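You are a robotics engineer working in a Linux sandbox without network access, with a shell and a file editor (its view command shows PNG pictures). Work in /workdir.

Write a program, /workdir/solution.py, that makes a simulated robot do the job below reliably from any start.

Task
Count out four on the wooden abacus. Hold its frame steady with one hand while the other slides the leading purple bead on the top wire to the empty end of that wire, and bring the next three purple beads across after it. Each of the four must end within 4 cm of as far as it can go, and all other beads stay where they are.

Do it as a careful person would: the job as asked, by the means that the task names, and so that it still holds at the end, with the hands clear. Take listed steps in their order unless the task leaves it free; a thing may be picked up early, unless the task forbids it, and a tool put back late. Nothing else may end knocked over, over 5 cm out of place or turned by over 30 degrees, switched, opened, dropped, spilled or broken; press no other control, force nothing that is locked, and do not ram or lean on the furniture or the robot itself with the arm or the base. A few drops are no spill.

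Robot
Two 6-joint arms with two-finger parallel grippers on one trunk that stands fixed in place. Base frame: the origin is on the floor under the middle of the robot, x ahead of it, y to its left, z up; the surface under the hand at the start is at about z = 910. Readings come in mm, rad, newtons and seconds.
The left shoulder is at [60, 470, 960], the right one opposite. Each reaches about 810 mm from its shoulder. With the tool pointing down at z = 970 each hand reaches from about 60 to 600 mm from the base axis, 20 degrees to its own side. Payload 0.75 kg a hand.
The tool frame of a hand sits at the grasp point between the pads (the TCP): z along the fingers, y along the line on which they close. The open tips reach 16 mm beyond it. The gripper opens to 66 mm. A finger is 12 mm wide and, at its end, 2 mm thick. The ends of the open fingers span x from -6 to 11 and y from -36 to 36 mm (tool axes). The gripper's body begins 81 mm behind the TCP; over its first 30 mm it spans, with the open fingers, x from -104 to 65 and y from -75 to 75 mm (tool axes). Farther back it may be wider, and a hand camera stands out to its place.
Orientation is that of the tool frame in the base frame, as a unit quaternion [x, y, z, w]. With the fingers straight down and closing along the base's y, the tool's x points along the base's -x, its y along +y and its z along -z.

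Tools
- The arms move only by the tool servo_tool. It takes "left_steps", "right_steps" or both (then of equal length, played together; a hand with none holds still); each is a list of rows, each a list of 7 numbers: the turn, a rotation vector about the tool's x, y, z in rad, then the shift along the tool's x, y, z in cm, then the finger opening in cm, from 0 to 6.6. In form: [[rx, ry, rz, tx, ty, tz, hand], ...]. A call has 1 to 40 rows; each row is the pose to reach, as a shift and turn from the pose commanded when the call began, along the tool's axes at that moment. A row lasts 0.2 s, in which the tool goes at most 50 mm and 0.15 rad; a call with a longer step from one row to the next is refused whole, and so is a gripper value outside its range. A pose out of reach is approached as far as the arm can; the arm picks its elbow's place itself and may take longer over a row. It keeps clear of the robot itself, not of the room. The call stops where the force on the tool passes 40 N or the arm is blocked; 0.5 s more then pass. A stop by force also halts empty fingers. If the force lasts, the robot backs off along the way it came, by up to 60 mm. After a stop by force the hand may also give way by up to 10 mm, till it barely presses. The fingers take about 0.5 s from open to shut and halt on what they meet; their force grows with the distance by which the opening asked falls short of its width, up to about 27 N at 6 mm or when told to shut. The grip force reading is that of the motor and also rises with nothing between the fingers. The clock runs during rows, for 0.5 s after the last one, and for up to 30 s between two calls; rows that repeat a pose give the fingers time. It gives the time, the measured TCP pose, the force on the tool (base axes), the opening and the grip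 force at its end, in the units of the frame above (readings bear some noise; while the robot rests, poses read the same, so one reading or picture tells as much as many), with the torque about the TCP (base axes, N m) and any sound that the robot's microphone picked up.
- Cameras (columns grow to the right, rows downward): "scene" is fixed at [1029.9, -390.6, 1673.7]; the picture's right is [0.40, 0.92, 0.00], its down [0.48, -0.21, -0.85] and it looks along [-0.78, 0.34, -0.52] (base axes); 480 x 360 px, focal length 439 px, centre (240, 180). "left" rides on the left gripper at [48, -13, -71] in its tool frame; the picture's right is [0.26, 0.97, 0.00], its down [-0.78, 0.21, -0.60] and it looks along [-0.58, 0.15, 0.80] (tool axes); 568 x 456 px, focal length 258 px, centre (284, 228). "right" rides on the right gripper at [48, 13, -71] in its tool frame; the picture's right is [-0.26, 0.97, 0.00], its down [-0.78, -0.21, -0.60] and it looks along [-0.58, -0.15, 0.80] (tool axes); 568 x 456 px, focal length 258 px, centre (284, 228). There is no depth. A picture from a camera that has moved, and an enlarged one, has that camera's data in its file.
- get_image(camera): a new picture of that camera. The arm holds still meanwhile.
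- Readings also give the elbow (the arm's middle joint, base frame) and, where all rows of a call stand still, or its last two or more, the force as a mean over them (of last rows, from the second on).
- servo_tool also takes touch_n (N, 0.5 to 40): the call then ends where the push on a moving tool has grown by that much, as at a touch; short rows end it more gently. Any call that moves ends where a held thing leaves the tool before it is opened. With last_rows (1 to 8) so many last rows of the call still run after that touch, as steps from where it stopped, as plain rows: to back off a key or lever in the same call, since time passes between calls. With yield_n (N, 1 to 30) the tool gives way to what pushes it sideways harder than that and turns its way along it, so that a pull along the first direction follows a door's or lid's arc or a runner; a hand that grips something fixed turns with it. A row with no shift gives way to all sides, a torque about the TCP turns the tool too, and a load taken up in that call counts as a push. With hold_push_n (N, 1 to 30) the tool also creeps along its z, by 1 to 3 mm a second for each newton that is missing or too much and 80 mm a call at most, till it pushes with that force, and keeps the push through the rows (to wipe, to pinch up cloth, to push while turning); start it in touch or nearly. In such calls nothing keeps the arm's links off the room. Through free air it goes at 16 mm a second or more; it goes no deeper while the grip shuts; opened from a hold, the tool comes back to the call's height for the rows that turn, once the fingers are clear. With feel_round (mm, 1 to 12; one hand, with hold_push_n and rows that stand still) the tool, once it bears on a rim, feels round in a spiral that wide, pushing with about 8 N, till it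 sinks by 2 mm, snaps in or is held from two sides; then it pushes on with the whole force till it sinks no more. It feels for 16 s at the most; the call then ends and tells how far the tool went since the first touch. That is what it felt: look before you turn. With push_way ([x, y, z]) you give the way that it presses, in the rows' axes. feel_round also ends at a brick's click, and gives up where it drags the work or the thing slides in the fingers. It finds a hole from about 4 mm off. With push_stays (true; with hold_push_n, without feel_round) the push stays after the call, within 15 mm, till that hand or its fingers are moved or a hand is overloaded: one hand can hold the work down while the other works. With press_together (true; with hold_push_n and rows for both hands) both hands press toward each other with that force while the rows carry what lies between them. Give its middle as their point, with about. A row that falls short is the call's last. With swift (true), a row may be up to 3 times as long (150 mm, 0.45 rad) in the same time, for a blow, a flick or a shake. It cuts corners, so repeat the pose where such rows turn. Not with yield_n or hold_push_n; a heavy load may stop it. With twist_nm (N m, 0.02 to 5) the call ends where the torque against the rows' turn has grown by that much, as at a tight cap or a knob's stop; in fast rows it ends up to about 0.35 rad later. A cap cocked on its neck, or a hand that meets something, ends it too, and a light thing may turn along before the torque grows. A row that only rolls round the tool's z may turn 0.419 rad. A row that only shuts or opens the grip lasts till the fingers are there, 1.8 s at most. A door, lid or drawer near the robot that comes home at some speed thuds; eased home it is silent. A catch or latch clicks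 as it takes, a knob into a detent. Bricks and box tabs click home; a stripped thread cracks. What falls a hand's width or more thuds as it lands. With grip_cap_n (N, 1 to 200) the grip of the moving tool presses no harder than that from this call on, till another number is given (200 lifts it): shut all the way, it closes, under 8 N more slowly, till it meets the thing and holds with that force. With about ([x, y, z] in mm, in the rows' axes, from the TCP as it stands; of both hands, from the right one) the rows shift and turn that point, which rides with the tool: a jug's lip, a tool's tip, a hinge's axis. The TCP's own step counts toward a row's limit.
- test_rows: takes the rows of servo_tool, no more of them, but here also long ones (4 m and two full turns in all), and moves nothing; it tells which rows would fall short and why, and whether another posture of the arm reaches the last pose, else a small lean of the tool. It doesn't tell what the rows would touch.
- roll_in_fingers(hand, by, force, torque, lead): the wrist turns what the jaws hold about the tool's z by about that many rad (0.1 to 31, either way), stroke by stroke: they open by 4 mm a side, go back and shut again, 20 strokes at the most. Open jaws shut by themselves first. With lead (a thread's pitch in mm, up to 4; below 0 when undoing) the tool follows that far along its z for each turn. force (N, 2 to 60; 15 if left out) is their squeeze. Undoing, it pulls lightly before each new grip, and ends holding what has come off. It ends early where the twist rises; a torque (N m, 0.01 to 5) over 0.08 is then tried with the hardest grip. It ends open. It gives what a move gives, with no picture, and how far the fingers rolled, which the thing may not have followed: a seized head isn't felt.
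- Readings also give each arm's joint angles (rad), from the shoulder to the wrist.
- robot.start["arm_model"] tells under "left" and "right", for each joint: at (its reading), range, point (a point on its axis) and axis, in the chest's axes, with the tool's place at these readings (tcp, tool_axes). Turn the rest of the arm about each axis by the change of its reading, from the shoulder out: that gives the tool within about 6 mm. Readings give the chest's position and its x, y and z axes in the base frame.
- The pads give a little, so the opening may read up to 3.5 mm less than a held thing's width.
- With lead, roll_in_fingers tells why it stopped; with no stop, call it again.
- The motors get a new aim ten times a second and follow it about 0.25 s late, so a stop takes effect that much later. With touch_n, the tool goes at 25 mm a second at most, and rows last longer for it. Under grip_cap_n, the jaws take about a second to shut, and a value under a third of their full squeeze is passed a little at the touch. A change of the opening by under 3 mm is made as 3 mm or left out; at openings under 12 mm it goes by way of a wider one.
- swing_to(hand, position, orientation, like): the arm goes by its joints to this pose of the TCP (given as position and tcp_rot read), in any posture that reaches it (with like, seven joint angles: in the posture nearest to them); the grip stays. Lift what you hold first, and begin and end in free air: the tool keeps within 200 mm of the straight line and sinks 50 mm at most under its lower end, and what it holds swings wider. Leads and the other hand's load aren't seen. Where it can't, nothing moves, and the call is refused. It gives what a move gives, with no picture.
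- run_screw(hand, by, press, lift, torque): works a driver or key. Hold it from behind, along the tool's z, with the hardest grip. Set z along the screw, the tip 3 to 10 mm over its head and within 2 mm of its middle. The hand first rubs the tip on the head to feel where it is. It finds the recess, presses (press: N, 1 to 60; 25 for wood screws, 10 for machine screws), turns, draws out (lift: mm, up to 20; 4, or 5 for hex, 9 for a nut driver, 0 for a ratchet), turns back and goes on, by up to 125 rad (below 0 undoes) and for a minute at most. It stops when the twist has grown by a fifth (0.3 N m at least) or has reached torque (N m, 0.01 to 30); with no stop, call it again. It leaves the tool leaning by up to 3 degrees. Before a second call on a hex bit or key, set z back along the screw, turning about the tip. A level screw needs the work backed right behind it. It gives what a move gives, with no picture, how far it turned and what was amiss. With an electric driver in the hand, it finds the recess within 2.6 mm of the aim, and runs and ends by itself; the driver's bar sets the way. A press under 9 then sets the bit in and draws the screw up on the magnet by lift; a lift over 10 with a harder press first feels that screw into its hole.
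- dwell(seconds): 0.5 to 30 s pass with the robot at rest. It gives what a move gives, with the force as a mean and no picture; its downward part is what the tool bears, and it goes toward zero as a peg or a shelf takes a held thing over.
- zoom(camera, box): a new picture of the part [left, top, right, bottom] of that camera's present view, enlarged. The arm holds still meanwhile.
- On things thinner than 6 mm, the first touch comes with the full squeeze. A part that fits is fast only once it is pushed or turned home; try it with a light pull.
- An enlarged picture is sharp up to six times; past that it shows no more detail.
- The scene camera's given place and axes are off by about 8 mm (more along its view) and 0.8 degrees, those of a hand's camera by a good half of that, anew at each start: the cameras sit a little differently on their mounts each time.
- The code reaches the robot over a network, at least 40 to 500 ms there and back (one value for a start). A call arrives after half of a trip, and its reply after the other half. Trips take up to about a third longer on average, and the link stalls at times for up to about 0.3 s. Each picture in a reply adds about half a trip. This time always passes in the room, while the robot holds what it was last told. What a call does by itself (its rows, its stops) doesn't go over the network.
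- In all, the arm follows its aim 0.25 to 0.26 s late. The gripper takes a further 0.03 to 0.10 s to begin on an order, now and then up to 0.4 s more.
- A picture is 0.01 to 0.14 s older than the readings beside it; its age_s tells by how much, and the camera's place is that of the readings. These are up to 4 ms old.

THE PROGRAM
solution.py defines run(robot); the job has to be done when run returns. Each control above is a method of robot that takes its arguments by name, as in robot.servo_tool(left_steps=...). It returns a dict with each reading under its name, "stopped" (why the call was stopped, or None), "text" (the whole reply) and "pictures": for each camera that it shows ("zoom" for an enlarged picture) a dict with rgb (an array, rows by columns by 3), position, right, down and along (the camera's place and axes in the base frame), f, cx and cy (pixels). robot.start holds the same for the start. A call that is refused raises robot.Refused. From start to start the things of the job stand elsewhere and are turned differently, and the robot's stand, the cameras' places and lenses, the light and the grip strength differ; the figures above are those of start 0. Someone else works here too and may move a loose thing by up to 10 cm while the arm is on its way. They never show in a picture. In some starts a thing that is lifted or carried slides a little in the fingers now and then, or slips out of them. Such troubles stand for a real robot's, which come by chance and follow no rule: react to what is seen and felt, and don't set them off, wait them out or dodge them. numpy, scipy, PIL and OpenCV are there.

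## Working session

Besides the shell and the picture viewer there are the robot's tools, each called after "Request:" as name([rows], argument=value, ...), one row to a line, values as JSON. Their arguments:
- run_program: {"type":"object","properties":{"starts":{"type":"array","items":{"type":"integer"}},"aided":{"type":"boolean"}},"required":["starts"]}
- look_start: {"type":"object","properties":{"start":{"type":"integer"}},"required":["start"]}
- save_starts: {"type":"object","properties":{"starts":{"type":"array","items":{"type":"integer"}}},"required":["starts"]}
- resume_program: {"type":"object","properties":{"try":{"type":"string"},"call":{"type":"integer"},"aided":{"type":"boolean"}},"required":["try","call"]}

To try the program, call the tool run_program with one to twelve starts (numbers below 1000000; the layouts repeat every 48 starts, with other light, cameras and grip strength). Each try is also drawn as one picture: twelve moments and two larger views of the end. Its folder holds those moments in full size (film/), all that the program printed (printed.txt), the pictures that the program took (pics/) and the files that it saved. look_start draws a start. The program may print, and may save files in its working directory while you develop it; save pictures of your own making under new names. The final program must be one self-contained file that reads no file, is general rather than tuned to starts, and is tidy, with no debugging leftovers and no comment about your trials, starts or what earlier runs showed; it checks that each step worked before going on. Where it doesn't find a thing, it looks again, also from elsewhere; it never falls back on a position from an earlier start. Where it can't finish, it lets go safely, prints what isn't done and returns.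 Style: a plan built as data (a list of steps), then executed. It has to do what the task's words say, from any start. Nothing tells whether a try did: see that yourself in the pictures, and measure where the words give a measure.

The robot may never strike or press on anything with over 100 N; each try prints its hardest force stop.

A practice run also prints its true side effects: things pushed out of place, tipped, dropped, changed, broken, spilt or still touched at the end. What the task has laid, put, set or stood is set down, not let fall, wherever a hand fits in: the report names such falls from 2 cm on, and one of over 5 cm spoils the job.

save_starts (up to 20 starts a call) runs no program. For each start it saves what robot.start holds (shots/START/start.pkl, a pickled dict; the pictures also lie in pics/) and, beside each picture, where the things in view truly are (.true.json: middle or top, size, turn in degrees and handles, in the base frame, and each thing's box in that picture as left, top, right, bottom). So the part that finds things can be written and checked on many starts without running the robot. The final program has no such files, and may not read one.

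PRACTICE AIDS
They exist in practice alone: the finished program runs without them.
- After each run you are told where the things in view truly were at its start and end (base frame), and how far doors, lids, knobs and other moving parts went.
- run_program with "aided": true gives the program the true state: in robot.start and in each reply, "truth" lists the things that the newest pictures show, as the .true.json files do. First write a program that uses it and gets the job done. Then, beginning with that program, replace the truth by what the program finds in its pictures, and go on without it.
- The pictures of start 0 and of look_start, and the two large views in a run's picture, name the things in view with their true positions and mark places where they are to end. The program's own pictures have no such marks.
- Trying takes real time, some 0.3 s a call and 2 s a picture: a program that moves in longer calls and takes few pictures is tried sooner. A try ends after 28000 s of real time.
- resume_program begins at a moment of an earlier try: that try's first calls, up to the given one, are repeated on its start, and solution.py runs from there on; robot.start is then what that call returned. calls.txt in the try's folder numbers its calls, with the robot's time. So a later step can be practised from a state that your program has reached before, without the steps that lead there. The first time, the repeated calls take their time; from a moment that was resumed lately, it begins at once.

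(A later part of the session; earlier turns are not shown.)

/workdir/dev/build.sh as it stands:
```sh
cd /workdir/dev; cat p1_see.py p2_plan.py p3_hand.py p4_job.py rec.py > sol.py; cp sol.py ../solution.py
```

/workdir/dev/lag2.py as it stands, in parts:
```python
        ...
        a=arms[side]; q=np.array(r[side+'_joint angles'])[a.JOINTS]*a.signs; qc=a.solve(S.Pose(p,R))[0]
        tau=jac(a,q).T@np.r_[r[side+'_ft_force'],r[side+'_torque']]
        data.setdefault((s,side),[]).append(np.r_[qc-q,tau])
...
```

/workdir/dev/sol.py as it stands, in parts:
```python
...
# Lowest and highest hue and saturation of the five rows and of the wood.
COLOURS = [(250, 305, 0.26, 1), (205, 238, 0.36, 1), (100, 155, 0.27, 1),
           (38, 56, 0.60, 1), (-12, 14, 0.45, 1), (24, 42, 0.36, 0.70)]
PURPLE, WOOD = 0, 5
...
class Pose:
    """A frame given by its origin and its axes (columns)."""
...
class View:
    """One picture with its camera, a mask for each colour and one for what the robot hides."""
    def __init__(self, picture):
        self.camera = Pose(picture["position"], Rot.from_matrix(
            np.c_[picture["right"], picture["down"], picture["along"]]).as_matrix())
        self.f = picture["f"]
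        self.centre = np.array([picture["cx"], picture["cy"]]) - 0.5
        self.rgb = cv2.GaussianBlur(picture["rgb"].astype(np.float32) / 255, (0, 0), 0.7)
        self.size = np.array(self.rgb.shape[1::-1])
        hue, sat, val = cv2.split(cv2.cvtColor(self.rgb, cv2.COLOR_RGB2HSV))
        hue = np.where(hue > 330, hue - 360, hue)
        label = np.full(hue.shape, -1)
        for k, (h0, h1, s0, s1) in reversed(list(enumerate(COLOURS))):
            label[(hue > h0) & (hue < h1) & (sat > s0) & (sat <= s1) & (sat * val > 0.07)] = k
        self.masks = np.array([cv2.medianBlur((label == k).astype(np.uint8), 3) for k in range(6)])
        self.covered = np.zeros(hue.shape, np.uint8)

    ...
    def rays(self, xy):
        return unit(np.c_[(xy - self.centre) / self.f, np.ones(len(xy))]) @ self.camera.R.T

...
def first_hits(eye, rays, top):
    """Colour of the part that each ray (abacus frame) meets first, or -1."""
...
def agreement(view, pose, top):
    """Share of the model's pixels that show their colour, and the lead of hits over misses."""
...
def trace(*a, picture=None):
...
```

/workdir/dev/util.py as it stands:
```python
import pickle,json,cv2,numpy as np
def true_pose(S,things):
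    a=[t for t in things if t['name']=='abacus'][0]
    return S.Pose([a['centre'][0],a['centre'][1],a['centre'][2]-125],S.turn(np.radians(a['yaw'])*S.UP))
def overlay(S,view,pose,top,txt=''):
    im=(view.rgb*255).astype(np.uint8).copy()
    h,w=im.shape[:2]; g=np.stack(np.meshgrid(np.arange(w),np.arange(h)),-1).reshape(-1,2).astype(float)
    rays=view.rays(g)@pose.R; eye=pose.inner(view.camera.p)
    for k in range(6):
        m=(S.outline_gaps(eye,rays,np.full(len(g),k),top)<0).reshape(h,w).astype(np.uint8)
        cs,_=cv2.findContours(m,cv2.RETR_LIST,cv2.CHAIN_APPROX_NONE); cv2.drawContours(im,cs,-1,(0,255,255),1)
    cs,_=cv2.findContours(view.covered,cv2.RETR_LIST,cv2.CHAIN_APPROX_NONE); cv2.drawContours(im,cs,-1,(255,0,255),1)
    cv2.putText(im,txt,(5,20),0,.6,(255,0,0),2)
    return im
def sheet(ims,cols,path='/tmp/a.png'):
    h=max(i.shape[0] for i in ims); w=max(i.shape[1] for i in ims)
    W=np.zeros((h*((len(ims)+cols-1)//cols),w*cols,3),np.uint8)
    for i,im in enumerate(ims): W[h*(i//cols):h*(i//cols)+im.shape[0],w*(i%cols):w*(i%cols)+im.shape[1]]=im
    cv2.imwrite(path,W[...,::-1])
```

```bash
cd /workdir/dev; cat > show.py <<'EOF'
import sys,pickle; import sol as S
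from util import *
ims=[]
for spec in sys.argv[1:]:
    run,calls=spec.split(':'); log,notes=pickle.load(open(f'/workdir/runs/{run}/log.pkl','rb'))
    for c in map(int,calls.split(',')):
        i,cp,cR,cov,pp,pR,top=[p for k,a,p in notes if k==c and p][-1]
        v=S.View(list(log[i][2]['pictures'].values())[0]); v.camera=S.Pose(cp,cR); v.covered=np.unpackbits(cov)[:v.covered.size].reshape(v.covered.shape)
        im=overlay(S,v,S.Pose(pp,pR),top,f'{run[4:]} {c}'); 
        m=np.zeros_like(im); pal=[(200,0,255),(0,0,255),(0,200,0),(255,255,0),(255,0,0),(200,150,90)]
        for k in range(6): m[v.masks[k]>0]=pal[k]
        ims.append(np.vstack([cv2.resize(im,(426,342),interpolation=cv2.INTER_AREA),cv2.resize(m,(426,342),interpolation=cv2.INTER_AREA)]))
sheet(ims,4)
EOF
for s in 45 17 34; do echo == $s; grep -E "look|scene|plan|travel" ../runs/010_start$s/trace.txt | cut -c1-110 | head -13; done
```

```text
== 45
1 scene 0.80 461 [510.5 -33.3 902.3] -103.29 T[504.0, 5.0, 1035.0] -103.0
2 scene 0.85 1577 [507.9 -10.4 918.1] -102.49 T[504.0, 5.0, 1035.0] -103.0
2 plan 0.96 left [-165.     0.   161.5] [1. 0. 0.] -1.00 [ 85. -25.] -1
3 lookout [   0. -110. -130.]
3 travel left 45.84
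5 look left True 0.63 573 [-34.7  -4.5  -2.7] [1.6 2.4 2.1] T[504.0, 5.0, 1035.0] -103.0
5 lookout [   0. -110. -170.]
5 travel left 44.02
7 look left True 0.74 862 [-31.6  -6.3  -0.4] [1.2 2.2 1.8] T[504.0, 5.0, 1035.0] -103.0
9 look left False 0.79 541 [0.5 4.1 1.3] [0.5 3.  2.4] T[504.0, 5.0, 1035.0] -103.0
12 look left False 0.78 885 [1.8 2.8 1.3] [0.4 2.6 2.2] T[504.0, 5.0, 1035.0] -103.0
15 look left False 0.74 1066 [-0.3  3.   0.6] [0.4 2.3 2. ] T[504.0, 5.0, 1035.0] -103.0
19 lookout [   0.   -0. -170.]
== 17
1 scene 0.73 140 [536.3 -25.8 901.8] 88.28 T[502.0, -10.0, 1035.0] 88.0
2 scene 0.88 956 [530.5 -14.6 912.5] 88.52 T[502.0, -10.0, 1035.0] 88.0
2 plan 1.06 right [-165.3    0.   204.8] [ 0.9  0.  -0.3] 0.94 [ 85. -15.] 1
3 lookout [   0. -110. -170.]
3 travel right 136.87
5 look right True 0.88 807 [ 8.4 30.9 -7.4] [1.  1.7 1.5] T[502.0, -10.0, 1035.0] 88.0
7 look right False 0.90 819 [-1.9 -0.1  1. ] [0.8 1.4 1.1] T[502.0, -10.0, 1035.0] 88.0
9 look right False 0.91 1431 [-0.1  0.3  0.6] [0.3 1.  0.7] T[502.0, -10.0, 1035.0] 88.0
11 look right False 0.93 1984 [-0.2 -0.4  0.4] [0.2 0.8 0.6] T[502.0, -10.0, 1035.0] 88.0
15 lookout [   0.    0. -170.]
15 travel left 118.63
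17 look left True 0.90 1264 [ 3.3 26.4 -3.6] [1.6 1.1 1.1] T[502.0, -10.0, 1035.0] 88.0
19 look left False 0.89 1645 [ 0.4 -0.  -0.5] [1.1 0.7 0.7] T[502.0, -10.0, 1035.0] 88.0
== 34
1 scene 0.80 521 [484.9  45.4 906.3] -96.86 T[510.0, 38.0, 1035.0] -96.0
2 scene 0.88 1998 [488.1  44.  907. ] -96.75 T[510.0, 38.0, 1035.0] -96.0
2 plan 1.09 left [-165.3    0.   204.8] [ 0.9  0.  -0.3] 0.94 [ 85. -30.] -1
3 lookout [   0.  110. -130.]
3 travel left 117.71
5 look left True 0.86 1187 [ 8.9 21.3  7.9] [2.3 2.8 1.9] T[510.0, 38.0, 1035.0] -96.0
7 look left False 0.88 778 [-5.9 -5.6  2.9] [1.  1.8 1.1] T[510.0, 38.0, 1035.0] -96.0
9 look left False 0.94 1294 [-2.5  3.3  1.1] [0.4 1.2 0.8] T[510.0, 38.0, 1035.0] -96.0
11 look left False 0.94 1641 [-0.9  0.8  0.4] [0.3 0.9 0.7] T[510.0, 38.0, 1035.0] -96.0
14 lookout [  -0.    0. -170.]
14 travel right 98.24
16 look right True 0.88 1276 [ 8.3 31.4  8.1] [1.4 1.3 1.3] T[509.0, 38.0, 1035.0] -96.0
18 look right False 0.89 1495 [-1.6 -2.5 -0.2] [1.1 0.8 0.7] T[509.0, 38.0, 1035.0] -96.0
```

```bash
cd /workdir/dev; grep look ../runs/010_start17/trace.txt | awk '$5<0.8{print $1,$5}' | tr '\n' ';'; grep look ../runs/010_start34/trace.txt | awk '$5<0.8{print $1,$5}'| tr '\n' ';'; c=$(grep "look " ../runs/010_start17/trace.txt | sort -k5,5n | head -1 | cut -d' ' -f1); python show.py 010_start45:5,15 010_start17:$c 010_start34:5
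```

```text
3 -110.;15 0.;22 0.78;68 0.72;86 0.68;14 0.;49 0.73;
```

View /tmp/a.png

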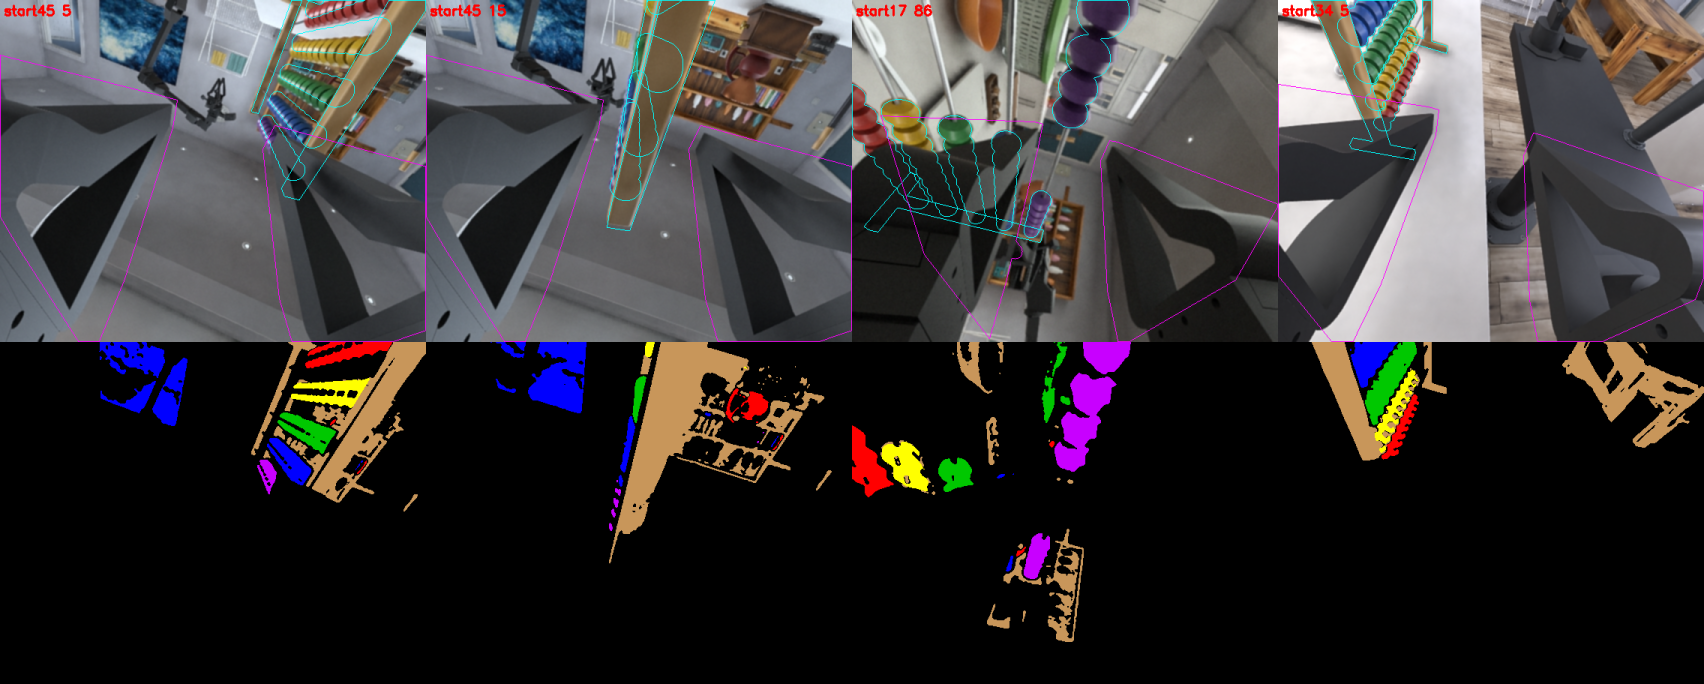

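```bash
cd /workdir/dev; cat > col2.py <<'EOF'
import sol as S,glob,sys
from util import *
np.set_printoptions(precision=2,suppress=True,linewidth=200)
D=[];F=[]
for d in sorted(glob.glob('../runs/0*_start*/trace.txt')):
    log,notes=pickle.load(open(d.replace('trace.txt','log.pkl'),'rb'))
    F.append(max(np.linalg.norm(r[s+'_ft_force']) for _,_,r in log for s in('left','right') if s+'_ft_force' in r))
    for k,a,p in notes:
        if not p: continue
        i,cp,cR,cov,pp,pR,top=p; name,pic=list(log[i][2]['pictures'].items())[0]
        v=S.View(pic); v.camera=S.Pose(cp,cR); v.covered=np.unpackbits(cov)[:v.covered.size].reshape(v.covered.shape); P=S.Pose(pp,pR)
        h,w=v.covered.shape; g=np.stack(np.meshgrid(np.arange(0,w,2),np.arange(0,h,2)),-1)
        lab=S.first_hits(P.inner(cp),v.rays(g.reshape(-1,2))@pR,top).reshape(g.shape[:2]).astype(np.float32)
        inner=(cv2.erode(lab,np.ones((3,3)))==cv2.dilate(lab,np.ones((3,3))))&(v.covered[::2,::2]==0)
        rgb=cv2.GaussianBlur(pic['rgb'].astype(np.float32)/255,(0,0),0.7); px=rgb[::2,::2]
        mx=px.max(2); pale=(mx>.2)&(mx<.97)&(px.min(2)>.68*mx)
        cast=np.median(px[pale]/px[pale].mean(1,keepdims=True),axis=0)
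        rs=np.random.default_rng(0); ent=[]
        for c in range(-1,6):
            q=px[inner&(lab==c)]; ent.append(q[rs.permutation(len(q))[:(3000 if c<0 else 400)]])
        D.append((d[8:20],name,cast,ent))
pickle.dump(D,open('/tmp/col.pkl','wb')); print(np.array(F))
EOF
python col2.py; cat > col3.py <<'EOF'
import pickle,numpy as np,cv2
np.set_printoptions(precision=2,suppress=True,linewidth=200)
D=pickle.load(open('/tmp/col.pkl','rb'))
C=np.array([d[2] for d in D]); print(len(D),np.percentile(C,[0,5,50,95,100],axis=0).T)
for bal in (0,1):
    print('balance',bal)
    for c in range(6):
        per=[];allp=[]
        for _,_,cast,ent in D:
            q=ent[c+1]
            if len(q)<60: continue
            h,s,v=cv2.cvtColor((q/cast**bal).astype(np.float32)[None],cv2.COLOR_RGB2HSV)[0].T; h=np.where(h>330,h-360,h)
            per.append([np.median(h),np.median(s),np.median(s*v)]); allp.append(np.c_[h,s,s*v])
        per=np.array(per); allp=np.vstack(allp)
        print(c,'median h',np.percentile(per[:,0],[0,100]),'s',np.percentile(per[:,1],[0,100]),'| px h',np.percentile(allp[:,0],[1,5,50,95,99]).round(),'s',np.percentile(allp[:,1],[1,5,50,95,99]),'c',np.percentile(allp[:,2],[1,5]))
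EOF
python col3.py
```

```text
[14.64 16.03 16.27 17.85 16.43 20.96 17.66 18.13 16.46 16.97]
161 [[0.96 0.97 1.02 1.06 1.1 ]
 [0.99 0.99 1.   1.01 1.02]
 [0.91 0.94 0.97 1.04 1.05]]
balance 0
0 median h [261.22 292.94] s [0.33 0.51] | px h [257. 262. 278. 292. 302.] s [0.2  0.29 0.44 0.57 0.64] c [0.06 0.09]
1 median h [217.76 221.88] s [0.45 0.69] | px h [215. 217. 220. 223. 226.] s [0.25 0.4  0.6  0.76 0.83] c [0.09 0.15]
2 median h [ 85.03 138.79] s [0.3  0.54] | px h [101. 115. 125. 138. 145.] s [0.22 0.31 0.48 0.62 0.68] c [0.08 0.11]
3 median h [39.87 46.8 ] s [0.34 0.83] | px h [36. 39. 43. 47. 49.] s [0.36 0.54 0.77 0.93 0.97] c [0.22 0.32]
4 median h [ 0.02 49.39] s [0.09 0.72] | px h [-5.  0.  4. 38. 65.] s [0.07 0.11 0.66 0.81 0.89] c [0.01 0.01]
5 median h [13.45 52.25] s [0.08 0.58] | px h [16. 27. 32. 36. 69.] s [0.05 0.15 0.48 0.57 0.6 ] c [0.01 0.02]
balance 1
0 median h [265.54 280.57] s [0.37 0.5 ] | px h [261. 265. 273. 281. 295.] s [0.22 0.31 0.45 0.57 0.64] c [0.06 0.09]
1 median h [216.5  221.34] s [0.42 0.69] | px h [215. 218. 220. 222. 224.] s [0.27 0.42 0.62 0.77 0.83] c [0.1  0.16]
2 median h [ 76.51 135.19] s [0.33 0.54] | px h [103. 120. 129. 136. 141.] s [0.24 0.32 0.49 0.62 0.69] c [0.09 0.11]
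3 median h [41.63 45.45] s [0.4  0.81] | px h [38. 40. 44. 46. 47.] s [0.38 0.52 0.76 0.93 0.97] c [0.22 0.31]
4 median h [ 1.18 53.44] s [0.05 0.68] | px h [-2.  1.  3. 33. 84.] s [0.03 0.08 0.65 0.8  0.88] c [0.   0.01]
5 median h [29.28 88.16] s [0.02 0.53] | px h [ 15.  28.  32.  36. 115.] s [0.03 0.11 0.46 0.53 0.55] c [0.   0.01]
```

```bash
cd /workdir/dev; python - <<'EOF'
s=open('p1_see.py').read()
s=s.replace('''        hue, sat, val = cv2.split(cv2.cvtColor(self.rgb, cv2.COLOR_RGB2HSV))
''','''        bright = self.rgb.max(2)
        grey = self.rgb[(bright > 0.1) & (bright < 0.97) & (self.rgb.min(2) > 0.68 * bright)]
        cast = np.median(np.vstack([grey / grey.mean(1, keepdims=True), np.ones((500, 3))]), axis=0)
        hue, sat, val = cv2.split(cv2.cvtColor(self.rgb / np.float32(cast), cv2.COLOR_RGB2HSV))
''')
s=s.replace('''COLOURS = [(250, 305, 0.26, 1), (205, 238, 0.36, 1), (100, 155, 0.27, 1),
           (38, 56, 0.60, 1), (-12, 14, 0.45, 1), (24, 42, 0.36, 0.70)]''','''COLOURS = [(252, 300, 0.24, 1), (208, 234, 0.33, 1), (108, 152, 0.26, 1),
           (38.5, 54, 0.52, 1), (-10, 13, 0.42, 1), (25, 40, 0.31, 0.66)]''').replace("sat * val > 0.07","sat * val > 0.06")
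open('p1_see.py','w').write(s)
EOF
cat p1_see.py p2_plan.py > sol.py; cat > t10.py <<'EOF'
import sol as S,glob,sys
from util import *
np.set_printoptions(precision=2,suppress=True,linewidth=200)
R=[]
for d in sorted(glob.glob('../runs/0*_start*/trace.txt')):
    log,notes=pickle.load(open(d.replace('trace.txt','log.pkl'),'rb'))
    for k,a,p in notes:
        if not p: continue
        i,cp,cR,cov,pp,pR,top=p; name,pic=list(log[i][2]['pictures'].items())[0]
        v=S.View(pic); v.camera=S.Pose(cp,cR); v.covered=np.unpackbits(cov)[:v.covered.size].reshape(v.covered.shape); P=S.Pose(pp,pR)
        R.append((S.agreement(v,P,top)[0],a[1] if a[0]=='scene' else a[3],d[8:-10],i))
R.sort(); print(np.percentile([r[:2] for r in R],[0,5,25,50],axis=0).T); print([('%.2f'%r[0],'%.2f'%r[1],*r[2:]) for r in R[:8]])
EOF
python t10.py
```

```text
[[0.69 0.84 0.89 0.91]
 [0.63 0.78 0.85 0.89]]
[('0.69', '0.63', '010_start45', 5), ('0.73', '0.68', '010_start17', 86), ('0.76', '0.72', '010_start17', 68), ('0.76', '0.73', '010_start17', 1), ('0.80', '0.77', '010_start24', 1), ('0.81', '0.78', '010_start19', 1), ('0.82', '0.78', '010_start17', 22), ('0.83', '0.74', '010_start45', 7)]
```

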